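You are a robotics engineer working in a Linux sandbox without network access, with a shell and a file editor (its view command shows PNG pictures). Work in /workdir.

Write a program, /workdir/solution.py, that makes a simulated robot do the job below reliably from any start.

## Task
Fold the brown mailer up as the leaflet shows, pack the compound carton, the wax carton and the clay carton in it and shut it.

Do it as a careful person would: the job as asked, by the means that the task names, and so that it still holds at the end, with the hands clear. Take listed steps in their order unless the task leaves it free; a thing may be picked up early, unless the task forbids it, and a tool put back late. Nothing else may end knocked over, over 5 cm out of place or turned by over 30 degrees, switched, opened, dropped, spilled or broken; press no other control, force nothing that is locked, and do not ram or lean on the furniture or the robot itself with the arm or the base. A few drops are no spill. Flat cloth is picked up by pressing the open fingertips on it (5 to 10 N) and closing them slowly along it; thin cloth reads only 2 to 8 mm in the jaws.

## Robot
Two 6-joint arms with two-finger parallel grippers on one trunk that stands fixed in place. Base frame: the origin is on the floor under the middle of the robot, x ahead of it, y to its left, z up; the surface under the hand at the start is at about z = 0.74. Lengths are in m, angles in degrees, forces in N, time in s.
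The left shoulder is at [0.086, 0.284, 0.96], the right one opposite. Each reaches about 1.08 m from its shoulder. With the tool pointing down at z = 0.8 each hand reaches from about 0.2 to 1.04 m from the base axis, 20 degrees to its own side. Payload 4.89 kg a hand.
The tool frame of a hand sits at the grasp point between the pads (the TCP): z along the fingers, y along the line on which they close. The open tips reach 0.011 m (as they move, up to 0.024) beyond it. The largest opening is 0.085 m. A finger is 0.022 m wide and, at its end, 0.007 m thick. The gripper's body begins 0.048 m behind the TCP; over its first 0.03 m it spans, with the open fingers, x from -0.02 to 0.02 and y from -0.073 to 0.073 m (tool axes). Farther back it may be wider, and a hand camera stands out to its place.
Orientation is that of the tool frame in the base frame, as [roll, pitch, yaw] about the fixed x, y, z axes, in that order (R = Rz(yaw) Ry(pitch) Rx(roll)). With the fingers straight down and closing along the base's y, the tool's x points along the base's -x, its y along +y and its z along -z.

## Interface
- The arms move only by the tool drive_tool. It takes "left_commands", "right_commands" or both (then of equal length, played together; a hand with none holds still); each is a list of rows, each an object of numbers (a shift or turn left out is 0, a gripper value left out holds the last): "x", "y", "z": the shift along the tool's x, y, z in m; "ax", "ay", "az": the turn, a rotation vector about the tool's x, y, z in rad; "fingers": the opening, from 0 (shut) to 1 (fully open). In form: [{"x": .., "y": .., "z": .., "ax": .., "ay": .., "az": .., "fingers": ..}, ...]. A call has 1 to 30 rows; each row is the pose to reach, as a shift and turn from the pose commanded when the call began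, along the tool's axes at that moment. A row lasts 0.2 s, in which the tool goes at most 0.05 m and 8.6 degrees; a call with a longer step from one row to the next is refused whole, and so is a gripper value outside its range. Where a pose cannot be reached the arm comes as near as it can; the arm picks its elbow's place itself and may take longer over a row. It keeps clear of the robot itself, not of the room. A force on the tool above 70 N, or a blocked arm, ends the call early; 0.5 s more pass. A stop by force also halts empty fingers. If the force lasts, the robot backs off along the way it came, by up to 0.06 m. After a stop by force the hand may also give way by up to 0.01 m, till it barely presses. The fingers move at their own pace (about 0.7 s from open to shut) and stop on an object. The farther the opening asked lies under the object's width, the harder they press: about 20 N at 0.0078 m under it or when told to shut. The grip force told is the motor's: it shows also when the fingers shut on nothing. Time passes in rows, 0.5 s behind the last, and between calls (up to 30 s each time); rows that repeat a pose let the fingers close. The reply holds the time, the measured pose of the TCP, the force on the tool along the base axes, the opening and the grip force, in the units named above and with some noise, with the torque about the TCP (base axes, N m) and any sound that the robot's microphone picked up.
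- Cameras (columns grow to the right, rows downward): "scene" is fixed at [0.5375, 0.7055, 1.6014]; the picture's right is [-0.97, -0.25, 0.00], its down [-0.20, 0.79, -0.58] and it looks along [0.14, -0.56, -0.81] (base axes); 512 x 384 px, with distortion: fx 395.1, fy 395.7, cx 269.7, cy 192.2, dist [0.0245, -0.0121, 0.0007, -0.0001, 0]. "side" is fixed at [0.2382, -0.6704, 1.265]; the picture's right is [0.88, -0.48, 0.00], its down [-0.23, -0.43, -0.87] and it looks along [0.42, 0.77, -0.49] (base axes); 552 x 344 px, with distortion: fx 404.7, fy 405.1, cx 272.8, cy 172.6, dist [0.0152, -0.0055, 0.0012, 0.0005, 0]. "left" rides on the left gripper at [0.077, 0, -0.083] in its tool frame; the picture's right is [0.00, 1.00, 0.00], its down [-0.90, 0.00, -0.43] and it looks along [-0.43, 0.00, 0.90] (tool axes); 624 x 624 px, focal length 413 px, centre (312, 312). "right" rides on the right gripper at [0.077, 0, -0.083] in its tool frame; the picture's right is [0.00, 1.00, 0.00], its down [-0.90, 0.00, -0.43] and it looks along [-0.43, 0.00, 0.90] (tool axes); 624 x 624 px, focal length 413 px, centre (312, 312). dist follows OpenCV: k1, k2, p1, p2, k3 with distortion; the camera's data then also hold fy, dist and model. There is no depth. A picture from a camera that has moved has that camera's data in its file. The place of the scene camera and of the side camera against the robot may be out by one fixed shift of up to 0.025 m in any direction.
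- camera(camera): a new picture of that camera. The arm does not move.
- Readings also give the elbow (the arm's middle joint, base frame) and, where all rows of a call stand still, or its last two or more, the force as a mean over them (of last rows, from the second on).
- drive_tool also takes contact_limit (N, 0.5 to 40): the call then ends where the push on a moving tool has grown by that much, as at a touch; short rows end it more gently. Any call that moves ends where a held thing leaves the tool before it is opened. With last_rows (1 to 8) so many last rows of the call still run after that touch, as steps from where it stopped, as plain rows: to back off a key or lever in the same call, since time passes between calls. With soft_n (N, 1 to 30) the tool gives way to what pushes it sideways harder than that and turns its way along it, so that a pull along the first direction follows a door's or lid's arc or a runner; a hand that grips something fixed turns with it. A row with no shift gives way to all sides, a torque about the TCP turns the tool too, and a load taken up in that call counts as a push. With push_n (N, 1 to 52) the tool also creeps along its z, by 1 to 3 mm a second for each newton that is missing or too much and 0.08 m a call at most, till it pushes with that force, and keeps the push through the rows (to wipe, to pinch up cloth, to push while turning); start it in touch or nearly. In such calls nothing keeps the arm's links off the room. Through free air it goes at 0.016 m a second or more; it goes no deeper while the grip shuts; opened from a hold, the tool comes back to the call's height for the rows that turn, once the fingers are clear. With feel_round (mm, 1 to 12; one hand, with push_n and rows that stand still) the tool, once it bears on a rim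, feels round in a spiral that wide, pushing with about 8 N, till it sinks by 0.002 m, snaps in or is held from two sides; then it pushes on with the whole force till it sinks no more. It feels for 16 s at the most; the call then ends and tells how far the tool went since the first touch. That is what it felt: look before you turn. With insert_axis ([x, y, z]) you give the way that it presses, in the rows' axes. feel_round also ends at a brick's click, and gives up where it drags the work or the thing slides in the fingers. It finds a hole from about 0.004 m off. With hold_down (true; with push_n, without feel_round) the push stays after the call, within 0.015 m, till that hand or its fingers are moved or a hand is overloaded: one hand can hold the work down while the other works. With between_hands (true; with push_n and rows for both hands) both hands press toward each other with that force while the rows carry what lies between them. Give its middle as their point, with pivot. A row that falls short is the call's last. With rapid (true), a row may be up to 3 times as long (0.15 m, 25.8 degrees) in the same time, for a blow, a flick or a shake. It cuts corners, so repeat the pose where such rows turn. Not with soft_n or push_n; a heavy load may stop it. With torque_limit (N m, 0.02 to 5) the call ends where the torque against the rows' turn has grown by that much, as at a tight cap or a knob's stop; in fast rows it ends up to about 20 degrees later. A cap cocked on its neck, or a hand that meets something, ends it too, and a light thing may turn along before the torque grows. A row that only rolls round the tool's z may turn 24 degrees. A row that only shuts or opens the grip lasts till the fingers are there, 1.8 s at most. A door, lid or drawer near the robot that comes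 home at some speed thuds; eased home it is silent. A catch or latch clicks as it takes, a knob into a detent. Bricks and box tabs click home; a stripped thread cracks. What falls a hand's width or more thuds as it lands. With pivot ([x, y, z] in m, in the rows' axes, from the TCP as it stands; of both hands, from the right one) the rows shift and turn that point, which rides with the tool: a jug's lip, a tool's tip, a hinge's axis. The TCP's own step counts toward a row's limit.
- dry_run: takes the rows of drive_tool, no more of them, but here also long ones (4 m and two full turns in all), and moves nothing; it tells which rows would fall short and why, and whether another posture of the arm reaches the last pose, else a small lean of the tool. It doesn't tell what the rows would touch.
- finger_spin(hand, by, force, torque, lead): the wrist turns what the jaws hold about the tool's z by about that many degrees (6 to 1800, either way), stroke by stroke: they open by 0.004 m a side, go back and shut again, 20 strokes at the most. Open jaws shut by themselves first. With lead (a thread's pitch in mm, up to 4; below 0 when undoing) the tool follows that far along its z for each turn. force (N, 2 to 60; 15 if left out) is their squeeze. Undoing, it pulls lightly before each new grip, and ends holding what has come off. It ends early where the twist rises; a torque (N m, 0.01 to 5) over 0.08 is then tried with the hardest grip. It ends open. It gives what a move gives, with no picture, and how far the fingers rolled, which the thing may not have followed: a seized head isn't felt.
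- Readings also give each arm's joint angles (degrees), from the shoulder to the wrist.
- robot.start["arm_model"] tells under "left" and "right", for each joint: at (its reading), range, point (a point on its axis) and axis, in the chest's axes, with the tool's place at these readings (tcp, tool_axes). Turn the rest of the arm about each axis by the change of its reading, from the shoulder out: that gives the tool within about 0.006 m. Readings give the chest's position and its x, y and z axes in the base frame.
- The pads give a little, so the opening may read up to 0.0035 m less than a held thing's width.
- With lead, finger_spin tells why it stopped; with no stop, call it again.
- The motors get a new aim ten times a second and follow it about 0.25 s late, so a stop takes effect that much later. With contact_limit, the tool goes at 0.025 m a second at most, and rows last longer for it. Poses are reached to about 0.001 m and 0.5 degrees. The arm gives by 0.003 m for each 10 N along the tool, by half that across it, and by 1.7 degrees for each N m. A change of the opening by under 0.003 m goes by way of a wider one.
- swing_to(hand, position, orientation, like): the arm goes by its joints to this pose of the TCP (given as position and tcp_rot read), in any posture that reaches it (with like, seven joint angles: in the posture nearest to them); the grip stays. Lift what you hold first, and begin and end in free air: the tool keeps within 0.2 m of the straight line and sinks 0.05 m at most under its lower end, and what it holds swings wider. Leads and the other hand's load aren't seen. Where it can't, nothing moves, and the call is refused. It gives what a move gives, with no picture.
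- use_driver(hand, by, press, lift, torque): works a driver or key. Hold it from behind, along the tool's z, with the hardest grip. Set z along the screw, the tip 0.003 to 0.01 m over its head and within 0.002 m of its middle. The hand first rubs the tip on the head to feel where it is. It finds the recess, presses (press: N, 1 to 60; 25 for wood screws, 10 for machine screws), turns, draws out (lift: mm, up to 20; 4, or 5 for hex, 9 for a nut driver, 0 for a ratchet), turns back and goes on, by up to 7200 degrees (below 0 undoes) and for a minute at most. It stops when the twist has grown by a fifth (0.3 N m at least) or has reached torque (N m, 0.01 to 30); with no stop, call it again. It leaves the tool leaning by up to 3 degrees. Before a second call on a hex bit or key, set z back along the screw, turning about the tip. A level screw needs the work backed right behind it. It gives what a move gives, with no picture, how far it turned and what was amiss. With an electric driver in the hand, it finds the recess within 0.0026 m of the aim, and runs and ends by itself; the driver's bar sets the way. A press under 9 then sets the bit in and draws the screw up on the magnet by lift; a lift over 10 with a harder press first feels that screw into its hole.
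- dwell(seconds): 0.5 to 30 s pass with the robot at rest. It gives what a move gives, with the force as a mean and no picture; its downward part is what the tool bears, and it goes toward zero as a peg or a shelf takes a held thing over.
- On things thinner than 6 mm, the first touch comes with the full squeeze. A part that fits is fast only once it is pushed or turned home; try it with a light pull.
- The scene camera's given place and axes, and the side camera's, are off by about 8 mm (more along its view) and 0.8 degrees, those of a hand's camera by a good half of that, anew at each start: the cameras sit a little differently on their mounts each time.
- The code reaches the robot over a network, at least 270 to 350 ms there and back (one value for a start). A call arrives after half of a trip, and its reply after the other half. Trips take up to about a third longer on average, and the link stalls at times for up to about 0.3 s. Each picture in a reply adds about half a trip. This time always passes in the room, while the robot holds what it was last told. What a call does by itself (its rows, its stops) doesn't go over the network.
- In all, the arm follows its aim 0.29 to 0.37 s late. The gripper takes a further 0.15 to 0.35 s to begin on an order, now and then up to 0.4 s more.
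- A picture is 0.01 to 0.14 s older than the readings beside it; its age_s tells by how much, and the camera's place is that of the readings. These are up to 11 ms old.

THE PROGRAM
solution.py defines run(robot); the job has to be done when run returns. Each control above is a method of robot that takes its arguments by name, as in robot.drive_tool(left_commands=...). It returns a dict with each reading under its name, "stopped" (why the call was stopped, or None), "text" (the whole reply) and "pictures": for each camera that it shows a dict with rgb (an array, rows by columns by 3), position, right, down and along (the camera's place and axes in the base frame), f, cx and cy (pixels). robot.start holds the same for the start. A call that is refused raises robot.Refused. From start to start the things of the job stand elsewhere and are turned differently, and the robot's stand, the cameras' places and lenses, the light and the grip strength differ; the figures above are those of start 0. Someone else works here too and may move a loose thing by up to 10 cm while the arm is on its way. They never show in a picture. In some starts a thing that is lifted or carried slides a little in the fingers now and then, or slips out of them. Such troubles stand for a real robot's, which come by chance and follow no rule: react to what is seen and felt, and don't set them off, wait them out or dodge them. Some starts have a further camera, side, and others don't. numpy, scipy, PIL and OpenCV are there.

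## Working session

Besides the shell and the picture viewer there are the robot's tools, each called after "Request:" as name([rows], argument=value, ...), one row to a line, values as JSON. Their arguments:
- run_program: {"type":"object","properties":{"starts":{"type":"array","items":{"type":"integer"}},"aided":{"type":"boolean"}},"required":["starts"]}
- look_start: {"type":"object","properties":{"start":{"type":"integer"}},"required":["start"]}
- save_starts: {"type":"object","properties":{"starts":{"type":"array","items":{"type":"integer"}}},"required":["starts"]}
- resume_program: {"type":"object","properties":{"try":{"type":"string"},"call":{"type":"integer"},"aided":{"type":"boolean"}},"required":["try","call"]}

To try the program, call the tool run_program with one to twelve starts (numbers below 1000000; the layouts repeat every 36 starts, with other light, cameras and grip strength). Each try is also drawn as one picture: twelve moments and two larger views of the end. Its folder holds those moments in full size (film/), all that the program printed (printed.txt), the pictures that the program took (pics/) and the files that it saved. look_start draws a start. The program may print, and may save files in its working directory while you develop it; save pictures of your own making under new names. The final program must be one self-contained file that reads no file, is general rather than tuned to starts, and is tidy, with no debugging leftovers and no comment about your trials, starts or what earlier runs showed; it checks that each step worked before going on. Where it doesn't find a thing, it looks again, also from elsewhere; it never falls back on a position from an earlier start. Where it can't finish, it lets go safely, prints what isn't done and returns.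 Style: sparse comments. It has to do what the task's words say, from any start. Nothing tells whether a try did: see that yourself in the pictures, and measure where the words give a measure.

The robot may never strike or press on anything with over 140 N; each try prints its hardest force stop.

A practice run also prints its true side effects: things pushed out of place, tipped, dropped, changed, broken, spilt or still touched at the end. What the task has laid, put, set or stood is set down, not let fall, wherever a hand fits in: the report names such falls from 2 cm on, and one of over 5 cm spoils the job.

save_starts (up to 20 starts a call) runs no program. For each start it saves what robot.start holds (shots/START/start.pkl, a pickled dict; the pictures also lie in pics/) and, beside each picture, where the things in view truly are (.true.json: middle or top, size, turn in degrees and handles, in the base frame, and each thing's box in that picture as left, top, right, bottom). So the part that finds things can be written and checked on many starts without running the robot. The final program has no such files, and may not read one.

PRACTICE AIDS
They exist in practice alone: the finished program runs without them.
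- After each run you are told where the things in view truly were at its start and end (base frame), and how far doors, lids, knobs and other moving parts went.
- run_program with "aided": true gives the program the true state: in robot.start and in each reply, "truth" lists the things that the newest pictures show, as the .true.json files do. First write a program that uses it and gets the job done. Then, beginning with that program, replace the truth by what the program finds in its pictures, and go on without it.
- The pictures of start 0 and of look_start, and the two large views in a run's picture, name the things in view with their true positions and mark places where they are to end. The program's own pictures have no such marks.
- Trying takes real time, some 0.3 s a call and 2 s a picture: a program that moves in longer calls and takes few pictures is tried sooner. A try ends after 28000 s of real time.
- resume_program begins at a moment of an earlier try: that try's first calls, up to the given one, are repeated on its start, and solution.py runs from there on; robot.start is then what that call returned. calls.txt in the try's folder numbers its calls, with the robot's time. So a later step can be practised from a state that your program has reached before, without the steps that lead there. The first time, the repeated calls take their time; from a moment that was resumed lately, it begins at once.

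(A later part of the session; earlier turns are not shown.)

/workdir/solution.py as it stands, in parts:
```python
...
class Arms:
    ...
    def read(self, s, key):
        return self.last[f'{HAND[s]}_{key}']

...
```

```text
truly, at the end (base frame, m): brown mailer middle [0.599, 0.012, 0.741], turned -90.0 degrees; compound carton middle [0.604, 0.076, 0.752], turned -8.0 degrees; brown mailer inside top [0.603, 0.012, 0.743], turned -90.0 degrees; wax carton middle [0.602, -0.048, 0.751], turned -1.0 degrees; clay carton middle [0.603, 0.02, 0.751], turned 180.0 degrees; brown mailer left wall top middle [0.599, 0.118, 0.816], turned to 92.4 degrees (shut 90.0, open 0.0); brown mailer right wall top middle [0.598, -0.093, 0.816], turned to 93.0 degrees (shut 90.0, open 0.0); brown mailer left front ear middle [0.561, 0.118, 0.778], turned to 89.6 degrees (shut 90.0, open 0.0); brown mailer left lid wing middle [0.599, 0.109, 0.786], turned to 90.5 degrees (shut 90.0, open 0.0); brown mailer left outer wall middle [0.599, 0.121, 0.779], turned to 89.7 degrees (shut 90.0, open 0.0); brown mailer right front ear middle [0.56, -0.093, 0.778], turned to 89.6 degrees (shut 90.0, open 0.0); brown mailer right lid wing middle [0.598, -0.085, 0.786], turned to 89.2 degrees (shut 90.0, open 0.0); brown mailer left inner wall middle [0.599, 0.114, 0.779], turned to 87.1 degrees (shut 90.0, open 0.0); brown mailer right outer wall middle [0.598, -0.096, 0.779], turned to 89.7 degrees (shut 90.0, open 0.0); brown mailer right inner wall middle [0.598, -0.089, 0.779], turned to 86.4 degrees (shut 90.0, open 0.0); brown mailer left back ear middle [0.636, 0.117, 0.777], turned to 89.6 degrees (shut 90.0, open 0.0)
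truly, parts that move: brown mailer left outer wall turns from 90 (shut) to 0 (open) degrees: 0 at the start, -0.1 to 93.4 on the way, 89.7 at the end; brown mailer left wall top turns from 90 (shut) to 0 (open) degrees: 0 at the start, -0.7 to 94.5 on the way, 92.4 at the end; brown mailer left inner wall turns from 90 (shut) to 0 (open) degrees: 0 at the start, 0 to 136.5 on the way, 87.1 at the end; brown mailer left back ear turns from 90 (shut) to 0 (open) degrees: 0 at the start, -19.7 to 150.6 on the way, 89.6 at the end; brown mailer left front ear turns from 90 (shut) to 0 (open) degrees: -0 at the start, -27.2 to 149.9 on the way, 89.6 at the end; brown mailer right inner wall turns from 90 (shut) to 0 (open) degrees: 0 at the start, -0.1 to 139.1 on the way, 86.4 at the end; brown mailer right front ear turns from 90 (shut) to 0 (open) degrees: -0 at the start, -27.2 to 156.8 on the way, 89.6 at the end; brown mailer right wall top turns from 90 (shut) to 0 (open) degrees: 0 at the start, 0 to 94.6 on the way, 93 at the end

start 189: the program ran to its end; ended at 987 s after 409 calls; force stops 0; side effects: none; picture: runs/037_start189/film.png
truly, at the start (base frame, m): brown mailer middle [0.687, -0.185, 0.741], turned -47.0 degrees; compound carton middle [0.579, 0.354, 0.749], turned 23.0 degrees; brown mailer inside top [0.69, -0.182, 0.743], turned -47.0 degrees; wax carton middle [0.57, -0.406, 0.748], turned 45.0 degrees; clay carton middle [0.643, -0.518, 0.748], turned 159.0 degrees; brown mailer right front ear middle [0.702, -0.356, 0.741], turned to -0.0 degrees (shut 90.0, open 0.0); brown mailer front wall middle [0.609, -0.257, 0.741], turned to 0.0 degrees (shut 90.0, open 0.0); brown mailer left back ear middle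 [0.672, -0.013, 0.741], turned to 0.0 degrees (shut 90.0, open 0.0); brown mailer left lid wing middle [0.759, 0.051, 0.741], turned to 0.0 degrees (shut 90.0, open 0.0); brown mailer left inner wall middle [0.533, -0.017, 0.741], turned to 0.0 degrees (shut 90.0, open 0.0); brown mailer left wall top middle [0.561, -0.047, 0.741], turned to 0.0 degrees (shut 90.0, open 0.0); brown mailer left outer wall middle [0.588, -0.077, 0.741], turned to 0.0 degrees (shut 90.0, open 0.0); brown mailer left front ear middle [0.517, -0.155, 0.741], turned to -0.0 degrees (shut 90.0, open 0.0); brown mailer right outer wall middle [0.786, -0.292, 0.741], turned to 0.0 degrees (shut 90.0, open 0.0); brown mailer right wall top middle [0.813, -0.322, 0.741], turned to 0.0 degrees (shut 90.0, open 0.0); brown mailer back wall middle [0.766, -0.113, 0.741], turned to -0.0 degrees (shut 90.0, open 0.0)
truly, at the end (base frame, m): brown mailer middle [0.626, 0.004, 0.741], turned -90.0 degrees; compound carton middle [0.63, 0.069, 0.752], turned 1.0 degrees; brown mailer inside top [0.63, 0.004, 0.743], turned -90.0 degrees; wax carton middle [0.63, -0.055, 0.751], turned -1.0 degrees; clay carton middle [0.631, 0.011, 0.751], turned -180.0 degrees; brown mailer left wall top middle [0.626, 0.109, 0.816], turned to 92.8 degrees (shut 90.0, open 0.0); brown mailer right wall top middle [0.627, -0.102, 0.816], turned to 93.0 degrees (shut 90.0, open 0.0); brown mailer left front ear middle [0.588, 0.108, 0.778], turned to 89.6 degrees (shut 90.0, open 0.0); brown mailer left lid wing middle [0.626, 0.101, 0.786], turned to 89.2 degrees (shut 90.0, open 0.0); brown mailer left outer wall middle [0.626, 0.112, 0.779], turned to 89.7 degrees (shut 90.0, open 0.0); brown mailer left inner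 wall middle [0.626, 0.105, 0.779], turned to 86.7 degrees (shut 90.0, open 0.0); brown mailer right front ear middle [0.589, -0.102, 0.778], turned to 89.6 degrees (shut 90.0, open 0.0); brown mailer right lid wing middle [0.628, -0.094, 0.786], turned to 89.2 degrees (shut 90.0, open 0.0); brown mailer right outer wall middle [0.627, -0.105, 0.779], turned to 89.7 degrees (shut 90.0, open 0.0); brown mailer right inner wall middle [0.627, -0.098, 0.779], turned to 86.5 degrees (shut 90.0, open 0.0); brown mailer left back ear middle [0.663, 0.109, 0.777], turned to 89.6 degrees (shut 90.0, open 0.0)
truly, parts that move: brown mailer right front ear turns from 90 (shut) to 0 (open) degrees: -0 at the start, -27.6 to 153.8 on the way, 89.6 at the end; brown mailer front wall turns from 90 (shut) to 0 (open) degrees: 0 at the start, 0 to 146.9 on the way, 89.3 at the end; brown mailer left back ear turns from 90 (shut) to 0 (open) degrees: 0 at the start, -17.8 to 147.5 on the way, 89.6 at the end; brown mailer left lid wing turns from 90 (shut) to 0 (open) degrees: 0 at the start, -0.7 to 163.5 on the way, 89.2 at the end; brown mailer left inner wall turns from 90 (shut) to 0 (open) degrees: 0 at the start, -0.1 to 135.7 on the way, 86.7 at the end; brown mailer left wall top turns from 90 (shut) to 0 (open) degrees: 0 at the start, -0.7 to 94.5 on the way, 92.8 at the end; brown mailer left outer wall turns from 90 (shut) to 0 (open) degrees: 0 at the start, -0.1 to 90.4 on the way, 89.7 at the end; brown mailer left front ear turns from 90 (shut) to 0 (open) degrees: -0 at the start, -27.6 to 152.1 on the way, 89.6 at the end

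start 190: the program ran to its end; ended at 962 s after 399 calls; force stops 0; side effects: none; picture: runs/037_start190/film.png
truly, at the start (base frame, m): brown mailer middle [0.592, 0.161, 0.741], turned -127.0 degrees; compound carton middle [0.6, 0.527, 0.749], turned -10.0 degrees; brown mailer inside top [0.595, 0.158, 0.743], turned -127.0 degrees; wax carton middle [0.562, -0.305, 0.748], turned -109.0 degrees; clay carton middle [0.728, -0.181, 0.748], turned 174.0 degrees; brown mailer left wall top middle [0.705, 0.31, 0.741], turned to 0.0 degrees (shut 90.0, open 0.0); brown mailer left inner wall middle [0.729, 0.342, 0.741], turned to 0.0 degrees (shut 90.0, open 0.0); brown mailer left front ear middle [0.59, 0.333, 0.741], turned to -0.0 degrees (shut 90.0, open 0.0); brown mailer left outer wall middle [0.68, 0.277, 0.741], turned to 0.0 degrees (shut 90.0, open 0.0); brown mailer right lid wing middle [0.686, -0.067, 0.741], turned to 0.0 degrees (shut 90.0, open 0.0); brown mailer left back ear middle [0.758, 0.206, 0.741], turned to 0.0 degrees (shut 90.0, open 0.0); brown mailer front wall middle [0.507, 0.225, 0.741], turned to 0.0 degrees (shut 90.0, open 0.0); brown mailer right back ear middle [0.594, -0.012, 0.741], turned to 0.0 degrees (shut 90.0, open 0.0); brown mailer back wall middle [0.678, 0.097, 0.741], turned to -0.0 degrees (shut 90.0, open 0.0); brown mailer tuck flap middle [0.842, -0.027, 0.741], turned to -0.0 degrees (shut 90.0, open 0.0); brown mailer left lid wing middle [0.837, 0.133, 0.741], turned to 0.0 degrees (shut 90.0, open 0.0)
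truly, at the end (base frame, m): brown mailer middle [0.585, 0.002, 0.741], turned -92.0 degrees; compound carton middle [0.59, 0.068, 0.752], turned -1.0 degrees; brown mailer inside top [0.589, 0.002, 0.743], turned -92.0 degrees; wax carton middle [0.585, -0.057, 0.751], turned 177.0 degrees; clay carton middle [0.588, 0.008, 0.751], turned 178.0 degrees; brown mailer left wall top middle [0.589, 0.107, 0.816], turned to 93.0 degrees (shut 90.0, open 0.0); brown mailer right wall top middle [0.582, -0.103, 0.816], turned to 92.9 degrees (shut 90.0, open 0.0); brown mailer left front ear middle [0.551, 0.109, 0.778], turned to 89.6 degrees (shut 90.0, open 0.0); brown mailer left lid wing middle [0.589, 0.099, 0.786], turned to 90.2 degrees (shut 90.0, open 0.0); brown mailer right lid wing middle [0.583, -0.095, 0.786], turned to 90.3 degrees (shut 90.0, open 0.0); brown mailer right front ear middle [0.544, -0.102, 0.778], turned to 89.6 degrees (shut 90.0, open 0.0); brown mailer left outer wall middle [0.589, 0.111, 0.779], turned to 89.7 degrees (shut 90.0, open 0.0); brown mailer left inner wall middle [0.589, 0.104, 0.779], turned to 86.5 degrees (shut 90.0, open 0.0); brown mailer right outer wall middle [0.582, -0.106, 0.779], turned to 89.7 degrees (shut 90.0, open 0.0); brown mailer right inner wall middle [0.582, -0.099, 0.779], turned to 86.6 degrees (shut 90.0, open 0.0); brown mailer left back ear middle [0.626, 0.106, 0.777], turned to 89.6 degrees (shut 90.0, open 0.0)
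truly, parts that move: brown mailer left wall top turns from 90 (shut) to 0 (open) degrees: 0 at the start, -0.7 to 94.6 on the way, 93 at the end; brown mailer left inner wall turns from 90 (shut) to 0 (open) degrees: 0 at the start, 0 to 139 on the way, 86.5 at the end; brown mailer left front ear turns from 90 (shut) to 0 (open) degrees: -0 at the start, -32.4 to 153.1 on the way, 89.6 at the end; brown mailer left outer wall turns from 90 (shut) to 0 (open) degrees: 0 at the start, -0.1 to 94.8 on the way, 89.7 at the end; brown mailer right lid wing turns from 90 (shut) to 0 (open) degrees: 0 at the start, -1.4 to 164.7 on the way, 90.3 at the end; brown mailer left back ear turns from 90 (shut) to 0 (open) degrees: 0 at the start, -19.6 to 153.4 on the way, 89.6 at the end; brown mailer front wall turns from 90 (shut) to 0 (open) degrees: 0 at the start, 0 to 148.6 on the way, 89.3 at the end; brown mailer right back ear turns from 90 (shut) to 0 (open) degrees: 0 at the start, -19.6 to 153.3 on the way, 89.6 at the end

start 193: the program ran to its end; ended at 921 s after 382 calls; force stops 0; side effects: none; picture: runs/037_start193/film.png
truly, at the start (base frame, m): brown mailer middle [0.588, -0.179, 0.741], turned -118.0 degrees; compound carton middle [0.586, 0.22, 0.749], turned -164.0 degrees; brown mailer inside top [0.592, -0.181, 0.743], turned -118.0 degrees; wax carton middle [0.494, -0.539, 0.748], turned -22.0 degrees; clay carton middle [0.597, -0.513, 0.748], turned 57.0 degrees; brown mailer right inner wall middle [0.482, -0.38, 0.741], turned to 0.0 degrees (shut 90.0, open 0.0); brown mailer left front ear middle [0.559, -0.009, 0.741], turned to -0.0 degrees (shut 90.0, open 0.0); brown mailer right wall top middle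 [0.5, -0.344, 0.741], turned to 0.0 degrees (shut 90.0, open 0.0); brown mailer left outer wall middle [0.657, -0.05, 0.741], turned to 0.0 degrees (shut 90.0, open 0.0); brown mailer right outer wall middle [0.52, -0.308, 0.741], turned to 0.0 degrees (shut 90.0, open 0.0); brown mailer left wall top middle [0.676, -0.014, 0.741], turned to 0.0 degrees (shut 90.0, open 0.0); brown mailer front wall middle [0.494, -0.129, 0.741], turned to 0.0 degrees (shut 90.0, open 0.0); brown mailer left inner wall middle [0.695, 0.021, 0.741], turned to 0.0 degrees (shut 90.0, open 0.0); brown mailer right front ear middle [0.431, -0.25, 0.741], turned to -0.0 degrees (shut 90.0, open 0.0); brown mailer right back ear middle [0.617, -0.349, 0.741], turned to 0.0 degrees (shut 90.0, open 0.0); brown mailer left back ear middle [0.745, -0.108, 0.741], turned to 0.0 degrees (shut 90.0, open 0.0)
truly, at the end (base frame, m): brown mailer middle [0.586, 0.0, 0.741], turned -91.0 degrees; compound carton middle [0.59, 0.064, 0.752], turned 180.0 degrees; brown mailer inside top [0.59, 0.0, 0.743], turned -91.0 degrees; wax carton middle [0.586, -0.059, 0.751], turned -3.0 degrees; clay carton middle [0.59, 0.006, 0.751], turned -1.0 degrees; brown mailer left wall top middle [0.588, 0.105, 0.816], turned to 93.0 degrees (shut 90.0, open 0.0); brown mailer right wall top middle [0.583, -0.105, 0.816], turned to 93.2 degrees (shut 90.0, open 0.0); brown mailer left lid wing middle [0.588, 0.097, 0.786], turned to 89.2 degrees (shut 90.0, open 0.0); brown mailer left front ear middle [0.55, 0.106, 0.778], turned to 89.6 degrees (shut 90.0, open 0.0); brown mailer right lid wing middle [0.584, -0.098, 0.786], turned to 89.2 degrees (shut 90.0, open 0.0); brown mailer right front ear middle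 [0.545, -0.105, 0.778], turned to 89.6 degrees (shut 90.0, open 0.0); brown mailer left outer wall middle [0.588, 0.108, 0.779], turned to 89.7 degrees (shut 90.0, open 0.0); brown mailer right outer wall middle [0.583, -0.109, 0.779], turned to 89.7 degrees (shut 90.0, open 0.0); brown mailer left inner wall middle [0.588, 0.101, 0.779], turned to 86.4 degrees (shut 90.0, open 0.0); brown mailer right inner wall middle [0.584, -0.102, 0.779], turned to 86.2 degrees (shut 90.0, open 0.0); brown mailer left back ear middle [0.625, 0.104, 0.777], turned to 89.6 degrees (shut 90.0, open 0.0)
truly, parts that move: brown mailer right inner wall turns from 90 (shut) to 0 (open) degrees: 0 at the start, -0.1 to 137.5 on the way, 86.2 at the end; brown mailer left front ear turns from 90 (shut) to 0 (open) degrees: -0 at the start, -40 to 151.7 on the way, 89.6 at the end; brown mailer right wall top turns from 90 (shut) to 0 (open) degrees: 0 at the start, 0 to 94.7 on the way, 93.2 at the end; brown mailer left outer wall turns from 90 (shut) to 0 (open) degrees: 0 at the start, 0 to 91.7 on the way, 89.7 at the end; brown mailer right outer wall turns from 90 (shut) to 0 (open) degrees: 0 at the start, 0 to 94.6 on the way, 89.7 at the end; brown mailer left wall top turns from 90 (shut) to 0 (open) degrees: 0 at the start, -0.7 to 94.4 on the way, 93 at the end; brown mailer front wall turns from 90 (shut) to 0 (open) degrees: 0 at the start, 0 to 150.5 on the way, 89.3 at the end; brown mailer left inner wall turns from 90 (shut) to 0 (open) degrees: 0 at the start, -0.1 to 136.8 on the way, 86.4 at the end

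start 199: the program ran to its end; ended at 1030 s after 443 calls; force stops 0; side effects: none; picture: runs/037_start199/film.png
truly, at the start (base frame, m): brown mailer middle [0.736, -0.146, 0.741], turned -32.0 degrees; compound carton middle [0.526, 0.237, 0.749], turned 33.0 degrees; brown mailer inside top [0.738, -0.142, 0.743], turned -32.0 degrees; wax carton middle [0.831, -0.396, 0.748], turned 119.0 degrees; clay carton middle [0.528, -0.351, 0.748], turned 43.0 degrees; brown mailer left inner wall middle [0.543, -0.026, 0.741], turned to 0.0 degrees (shut 90.0, open 0.0); brown mailer left wall top middle [0.578, -0.047, 0.741], turned to 0.0 degrees (shut 90.0, open 0.0); brown mailer left back ear middle [0.676, 0.016, 0.741], turned to 0.0 degrees (shut 90.0, open 0.0); brown mailer left outer wall middle [0.612, -0.068, 0.741], turned to 0.0 degrees (shut 90.0, open 0.0); brown mailer left lid wing middle [0.742, 0.101, 0.741], turned to 0.0 degrees (shut 90.0, open 0.0); brown mailer left front ear middle [0.565, -0.163, 0.741], turned to -0.0 degrees (shut 90.0, open 0.0); brown mailer right front ear middle [0.796, -0.307, 0.741], turned to -0.0 degrees (shut 90.0, open 0.0); brown mailer front wall middle [0.68, -0.236, 0.741], turned to 0.0 degrees (shut 90.0, open 0.0); brown mailer back wall middle [0.793, -0.055, 0.741], turned to -0.0 degrees (shut 90.0, open 0.0); brown mailer lid middle [0.848, 0.034, 0.741], turned to 0.0 degrees (shut 90.0, open 0.0); brown mailer right outer wall middle [0.86, -0.223, 0.741], turned to 0.0 degrees (shut 90.0, open 0.0)
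truly, at the end (base frame, m): brown mailer middle [0.583, 0.0, 0.741], turned -89.0 degrees; compound carton middle [0.586, 0.065, 0.752], turned 0.0 degrees; brown mailer inside top [0.587, 0.0, 0.743], turned -89.0 degrees; wax carton middle [0.59, -0.059, 0.751], turned -178.0 degrees; clay carton middle [0.584, 0.007, 0.751], turned 0.0 degrees; brown mailer left wall top middle [0.582, 0.105, 0.816], turned to 92.7 degrees (shut 90.0, open 0.0); brown mailer right wall top middle [0.584, -0.105, 0.816], turned to 93.1 degrees (shut 90.0, open 0.0); brown mailer left front ear middle [0.544, 0.105, 0.778], turned to 89.6 degrees (shut 90.0, open 0.0); brown mailer left lid wing middle [0.583, 0.097, 0.786], turned to 90.4 degrees (shut 90.0, open 0.0); brown mailer left outer wall middle [0.582, 0.108, 0.779], turned to 89.7 degrees (shut 90.0, open 0.0); brown mailer right front ear middle [0.546, -0.106, 0.778], turned to 89.6 degrees (shut 90.0, open 0.0); brown mailer right lid wing middle [0.584, -0.098, 0.786], turned to 89.2 degrees (shut 90.0, open 0.0); brown mailer left inner wall middle [0.582, 0.101, 0.779], turned to 86.7 degrees (shut 90.0, open 0.0); brown mailer right outer wall middle [0.584, -0.109, 0.779], turned to 89.7 degrees (shut 90.0, open 0.0); brown mailer right inner wall middle [0.584, -0.102, 0.779], turned to 86.4 degrees (shut 90.0, open 0.0); brown mailer left back ear middle [0.619, 0.105, 0.777], turned to 89.6 degrees (shut 90.0, open 0.0)
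truly, parts that move: brown mailer left inner wall turns from 90 (shut) to 0 (open) degrees: 0 at the start, -0.1 to 138.1 on the way, 86.7 at the end; brown mailer left wall top turns from 90 (shut) to 0 (open) degrees: 0 at the start, -0.7 to 94.4 on the way, 92.7 at the end; brown mailer left back ear turns from 90 (shut) to 0 (open) degrees: 0 at the start, -19.8 to 149.7 on the way, 89.6 at the end; brown mailer left outer wall turns from 90 (shut) to 0 (open) degrees: 0 at the start, -0.2 to 92.9 on the way, 89.7 at the end; brown mailer left lid wing turns from 90 (shut) to 0 (open) degrees: 0 at the start, -0.6 to 161.8 on the way, 90.4 at the end; brown mailer left front ear turns from 90 (shut) to 0 (open) degrees: -0 at the start, -35.5 to 154.1 on the way, 89.6 at the end; brown mailer right front ear turns from 90 (shut) to 0 (open) degrees: -0 at the start, -35.5 to 152.8 on the way, 89.6 at the end; brown mailer front wall turns from 90 (shut) to 0 (open) degrees: 0 at the start, 0 to 149.3 on the way, 89.3 at the end

start 200: the program ran to its end; ended at 931 s after 396 calls; force stops 0; side effects: none; picture: runs/037_start200/film.png
truly, at the start (base frame, m): brown mailer middle [0.684, -0.087, 0.741], turned -47.0 degrees; compound carton middle [0.673, 0.332, 0.749], turned 150.0 degrees; brown mailer inside top [0.687, -0.084, 0.743], turned -47.0 degrees; wax carton middle [0.598, -0.481, 0.748], turned -11.0 degrees; clay carton middle [0.536, -0.303, 0.748], turned -175.0 degrees; brown mailer left inner wall middle [0.529, 0.079, 0.741], turned to 0.0 degrees (shut 90.0, open 0.0); brown mailer right front ear middle [0.701, -0.258, 0.741], turned to -0.0 degrees (shut 90.0, open 0.0); brown mailer left back ear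 middle [0.668, 0.084, 0.741], turned to 0.0 degrees (shut 90.0, open 0.0); brown mailer left wall top middle [0.557, 0.049, 0.741], turned to 0.0 degrees (shut 90.0, open 0.0); brown mailer left outer wall middle [0.584, 0.02, 0.741], turned to 0.0 degrees (shut 90.0, open 0.0); brown mailer left lid wing middle [0.753, 0.15, 0.741], turned to 0.0 degrees (shut 90.0, open 0.0); brown mailer right inner wall middle [0.84, -0.253, 0.741], turned to 0.0 degrees (shut 90.0, open 0.0); brown mailer right wall top middle [0.812, -0.223, 0.741], turned to 0.0 degrees (shut 90.0, open 0.0); brown mailer right outer wall middle [0.784, -0.193, 0.741], turned to 0.0 degrees (shut 90.0, open 0.0); brown mailer left front ear middle [0.514, -0.06, 0.741], turned to -0.0 degrees (shut 90.0, open 0.0); brown mailer front wall middle [0.607, -0.16, 0.741], turned to 0.0 degrees (shut 90.0, open 0.0)
truly, at the end (base frame, m): brown mailer middle [0.637, -0.008, 0.741], turned -88.0 degrees; compound carton middle [0.638, 0.059, 0.752], turned -177.0 degrees; brown mailer inside top [0.641, -0.007, 0.743], turned -88.0 degrees; wax carton middle [0.642, -0.07, 0.751], turned 2.0 degrees; clay carton middle [0.641, -0.003, 0.751], turned -178.0 degrees; brown mailer left wall top middle [0.633, 0.098, 0.816], turned to 92.6 degrees (shut 90.0, open 0.0); brown mailer right wall top middle [0.641, -0.113, 0.816], turned to 92.8 degrees (shut 90.0, open 0.0); brown mailer left front ear middle [0.595, 0.096, 0.778], turned to 89.6 degrees (shut 90.0, open 0.0); brown mailer left lid wing middle [0.634, 0.09, 0.786], turned to 89.2 degrees (shut 90.0, open 0.0); brown mailer left outer wall middle [0.633, 0.101, 0.779], turned to 89.7 degrees (shut 90.0, open 0.0); brown mailer right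 front ear middle [0.603, -0.114, 0.778], turned to 89.6 degrees (shut 90.0, open 0.0); brown mailer right lid wing middle [0.641, -0.105, 0.786], turned to 89.2 degrees (shut 90.0, open 0.0); brown mailer left inner wall middle [0.633, 0.094, 0.779], turned to 86.9 degrees (shut 90.0, open 0.0); brown mailer right outer wall middle [0.641, -0.116, 0.779], turned to 89.7 degrees (shut 90.0, open 0.0); brown mailer right inner wall middle [0.641, -0.109, 0.779], turned to 86.6 degrees (shut 90.0, open 0.0); brown mailer left back ear middle [0.67, 0.099, 0.777], turned to 89.6 degrees (shut 90.0, open 0.0)
truly, parts that move: brown mailer left inner wall turns from 90 (shut) to 0 (open) degrees: 0 at the start, 0 to 138.5 on the way, 86.9 at the end; brown mailer right front ear turns from 90 (shut) to 0 (open) degrees: -0 at the start, -30 to 152.9 on the way, 89.6 at the end; brown mailer left back ear turns from 90 (shut) to 0 (open) degrees: 0 at the start, -18.3 to 149.5 on the way, 89.6 at the end; brown mailer left wall top turns from 90 (shut) to 0 (open) degrees: 0 at the start, -0.7 to 94.4 on the way, 92.6 at the end; brown mailer left outer wall turns from 90 (shut) to 0 (open) degrees: 0 at the start, -0.1 to 92.6 on the way, 89.7 at the end; brown mailer left lid wing turns from 90 (shut) to 0 (open) degrees: 0 at the start, -0.5 to 163.7 on the way, 89.2 at the end; brown mailer right inner wall turns from 90 (shut) to 0 (open) degrees: 0 at the start, -0.1 to 138.6 on the way, 86.6 at the end; brown mailer right wall top turns from 90 (shut) to 0 (open) degrees: 0 at the start, 0 to 94.6 on the way, 92.8 at the end

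start 202: the program ran to its end; ended at 892 s after 382 calls; force stops 0; side effects: none; picture: runs/037_start202/film.png
truly, at the start (base frame, m): brown mailer middle [0.618, -0.138, 0.741], turned -108.0 degrees; compound carton middle [0.591, 0.225, 0.749], turned 58.0 degrees; brown mailer inside top [0.622, -0.139, 0.743], turned -108.0 degrees; wax carton middle [0.488, -0.469, 0.748], turned 163.0 degrees; clay carton middle [0.652, -0.505, 0.748], turned 177.0 degrees; brown mailer right inner wall middle [0.549, -0.354, 0.741], turned to 0.0 degrees (shut 90.0, open 0.0); brown mailer right wall top middle [0.562, -0.316, 0.741], turned to 0.0 degrees (shut 90.0, open 0.0); brown mailer left front ear middle [0.559, 0.024, 0.741], turned to -0.0 degrees (shut 90.0, open 0.0); brown mailer left wall top middle [0.675, 0.04, 0.741], turned to 0.0 degrees (shut 90.0, open 0.0); brown mailer left inner wall middle [0.687, 0.078, 0.741], turned to 0.0 degrees (shut 90.0, open 0.0); brown mailer right outer wall middle [0.574, -0.277, 0.741], turned to 0.0 degrees (shut 90.0, open 0.0); brown mailer left outer wall middle [0.663, 0.001, 0.741], turned to 0.0 degrees (shut 90.0, open 0.0); brown mailer right front ear middle [0.477, -0.236, 0.741], turned to -0.0 degrees (shut 90.0, open 0.0); brown mailer right back ear middle [0.677, -0.3, 0.741], turned to 0.0 degrees (shut 90.0, open 0.0); brown mailer front wall middle [0.517, -0.106, 0.741], turned to 0.0 degrees (shut 90.0, open 0.0); brown mailer left back ear middle [0.76, -0.04, 0.741], turned to 0.0 degrees (shut 90.0, open 0.0)
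truly, at the end (base frame, m): brown mailer middle [0.589, 0.002, 0.741], turned -91.0 degrees; compound carton middle [0.595, 0.069, 0.752], turned 0.0 degrees; brown mailer inside top [0.593, 0.002, 0.743], turned -91.0 degrees; wax carton middle [0.59, -0.055, 0.751], turned -180.0 degrees; clay carton middle [0.592, 0.01, 0.751], turned 179.0 degrees; brown mailer left wall top middle [0.59, 0.107, 0.816], turned to 92.6 degrees (shut 90.0, open 0.0); brown mailer right wall top middle [0.587, -0.103, 0.816], turned to 92.4 degrees (shut 90.0, open 0.0); brown mailer left lid wing middle [0.59, 0.1, 0.786], turned to 89.2 degrees (shut 90.0, open 0.0); brown mailer left front ear middle [0.552, 0.108, 0.778], turned to 89.6 degrees (shut 90.0, open 0.0); brown mailer left outer wall middle [0.59, 0.111, 0.779], turned to 89.7 degrees (shut 90.0, open 0.0); brown mailer right front ear middle [0.549, -0.102, 0.778], turned to 89.6 degrees (shut 90.0, open 0.0); brown mailer right lid wing middle [0.587, -0.095, 0.786], turned to 89.2 degrees (shut 90.0, open 0.0); brown mailer left inner wall middle [0.59, 0.104, 0.779], turned to 86.8 degrees (shut 90.0, open 0.0); brown mailer right outer wall middle [0.587, -0.106, 0.779], turned to 89.7 degrees (shut 90.0, open 0.0); brown mailer right inner wall middle [0.587, -0.099, 0.779], turned to 87.1 degrees (shut 90.0, open 0.0); brown mailer left back ear middle [0.627, 0.107, 0.777], turned to 89.6 degrees (shut 90.0, open 0.0)
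truly, parts that move: brown mailer right inner wall turns from 90 (shut) to 0 (open) degrees: 0 at the start, 0 to 137.8 on the way, 87.1 at the end; brown mailer right wall top turns from 90 (shut) to 0 (open) degrees: 0 at the start, 0 to 94 on the way, 92.4 at the end; brown mailer left front ear turns from 90 (shut) to 0 (open) degrees: -0 at the start, -33.1 to 151.2 on the way, 89.6 at the end; brown mailer left wall top turns from 90 (shut) to 0 (open) degrees: 0 at the start, -0.8 to 94.4 on the way, 92.6 at the end; brown mailer left inner wall turns from 90 (shut) to 0 (open) degrees: 0 at the start, 0 to 138 on the way, 86.8 at the end; brown mailer right outer wall turns from 90 (shut) to 0 (open) degrees: 0 at the start, 0 to 93.4 on the way, 89.7 at the end; brown mailer left outer wall turns from 90 (shut) to 0 (open) degrees: 0 at the start, -0.2 to 90.8 on the way, 89.7 at the end; brown mailer right front ear turns from 90 (shut) to 0 (open) degrees: -0 at the start, -33.1 to 153.2 on the way, 89.6 at the end
```

```bash
cd /workdir; cat runs/037_*/printed.txt; cmp solution.py runs/037_start180/solution.py && echo identical; python3 - <<'E'
import glob, cv2, numpy as np
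tiles=[]
for d in sorted(glob.glob('/workdir/runs/037_*')):
    f=sorted(glob.glob(d+'/pics/*_right.png'))[-1]
    a=cv2.resize(cv2.imread(f)[:470],(400,300)); cv2.putText(a,d[-3:],(5,25),0,.8,(0,0,255),2); tiles.append(a)
cv2.imwrite('/tmp/end.png',np.vstack([np.hstack(tiles[i:i+4]) for i in (0,4,8)]))
E
grep -nE "truth|open\(|pickle|print|#" solution.py
python3 - <<'E'
import glob,re
for d in sorted(glob.glob('/workdir/runs/037_*')):
    L=open(d+'/calls.txt').read().splitlines()
    print(d[-3:], len(L), sum('camera' in l for l in L), end=' | ')
E
```

```text
identical
405:def footprint(pose):
421:        shape = footprint((*GRID[tuple(middle)], yaw))[middle[0] - 90:middle[0] + 91, middle[1] - 90:middle[1] + 91]
909:        known = distance_to(footprint(pose) + sum(patch(place, CARTONS[name]) for name, place in self.cartons.items())) < 30
965:                needed |= footprint(between(self.box, self.goal, k).pose)
1192:        print(f"Not done: {', '.join(name for name, _ in steps)} ({why}).")
1196:            print(f'The hands are not clear: {why}.')
180 434 62 | 181 406 56 | 183 399 54 | 184 431 60 | 186 380 50 | 187 374 51 | 189 409 56 | 190 399 54 | 193 382 53 | 199 443 61 | 200 396 54 | 202 382 53 | 
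```

View /tmp/end.png

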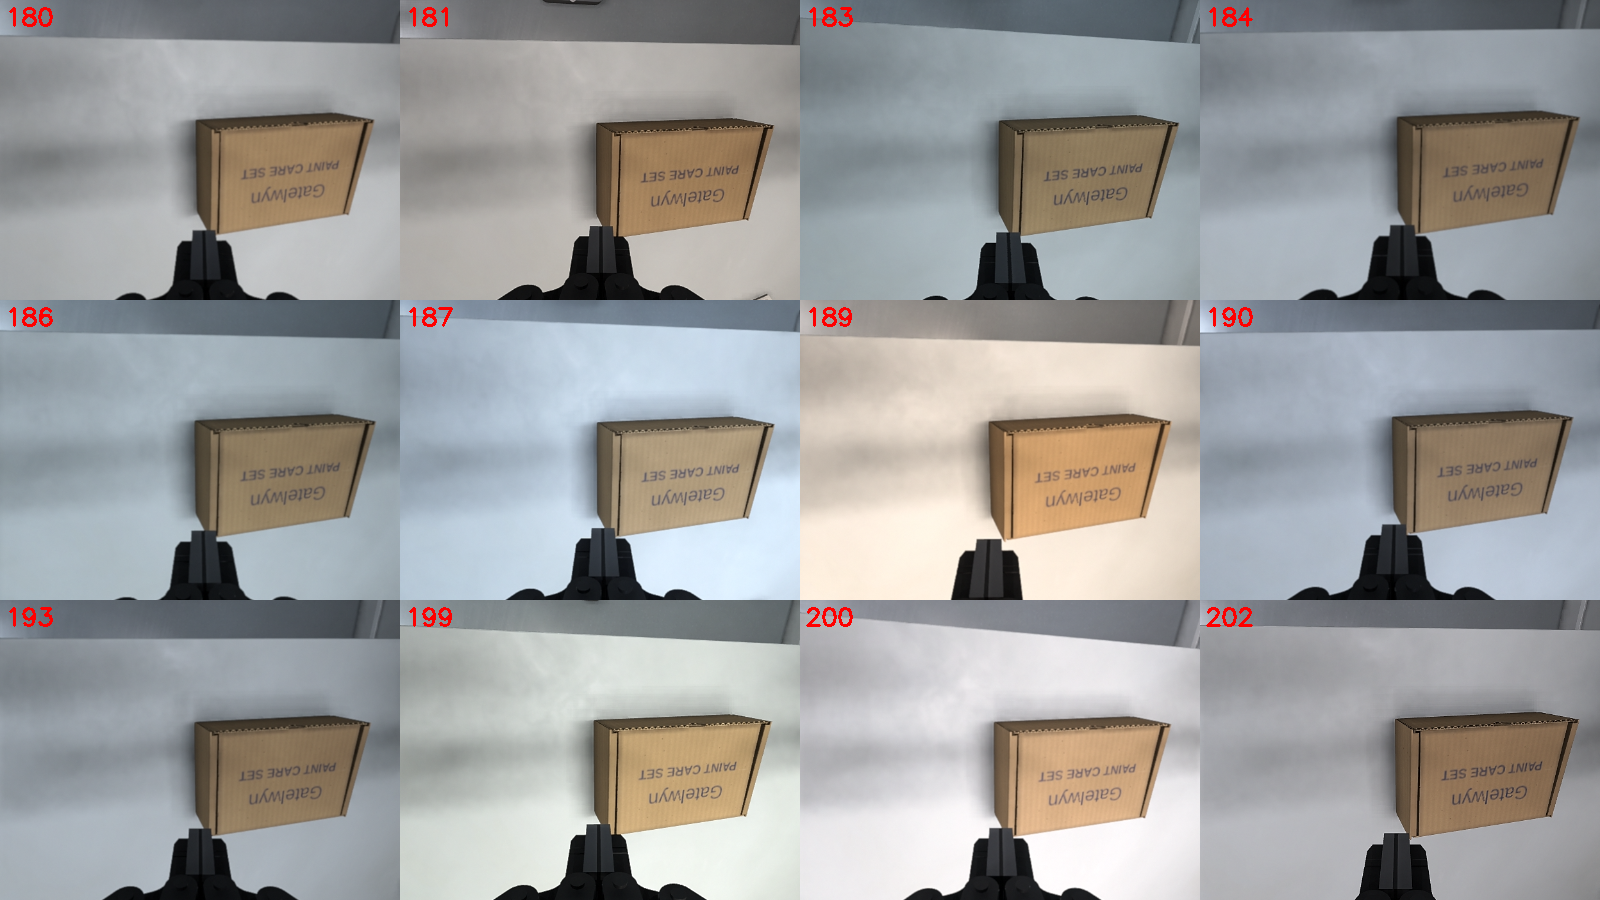

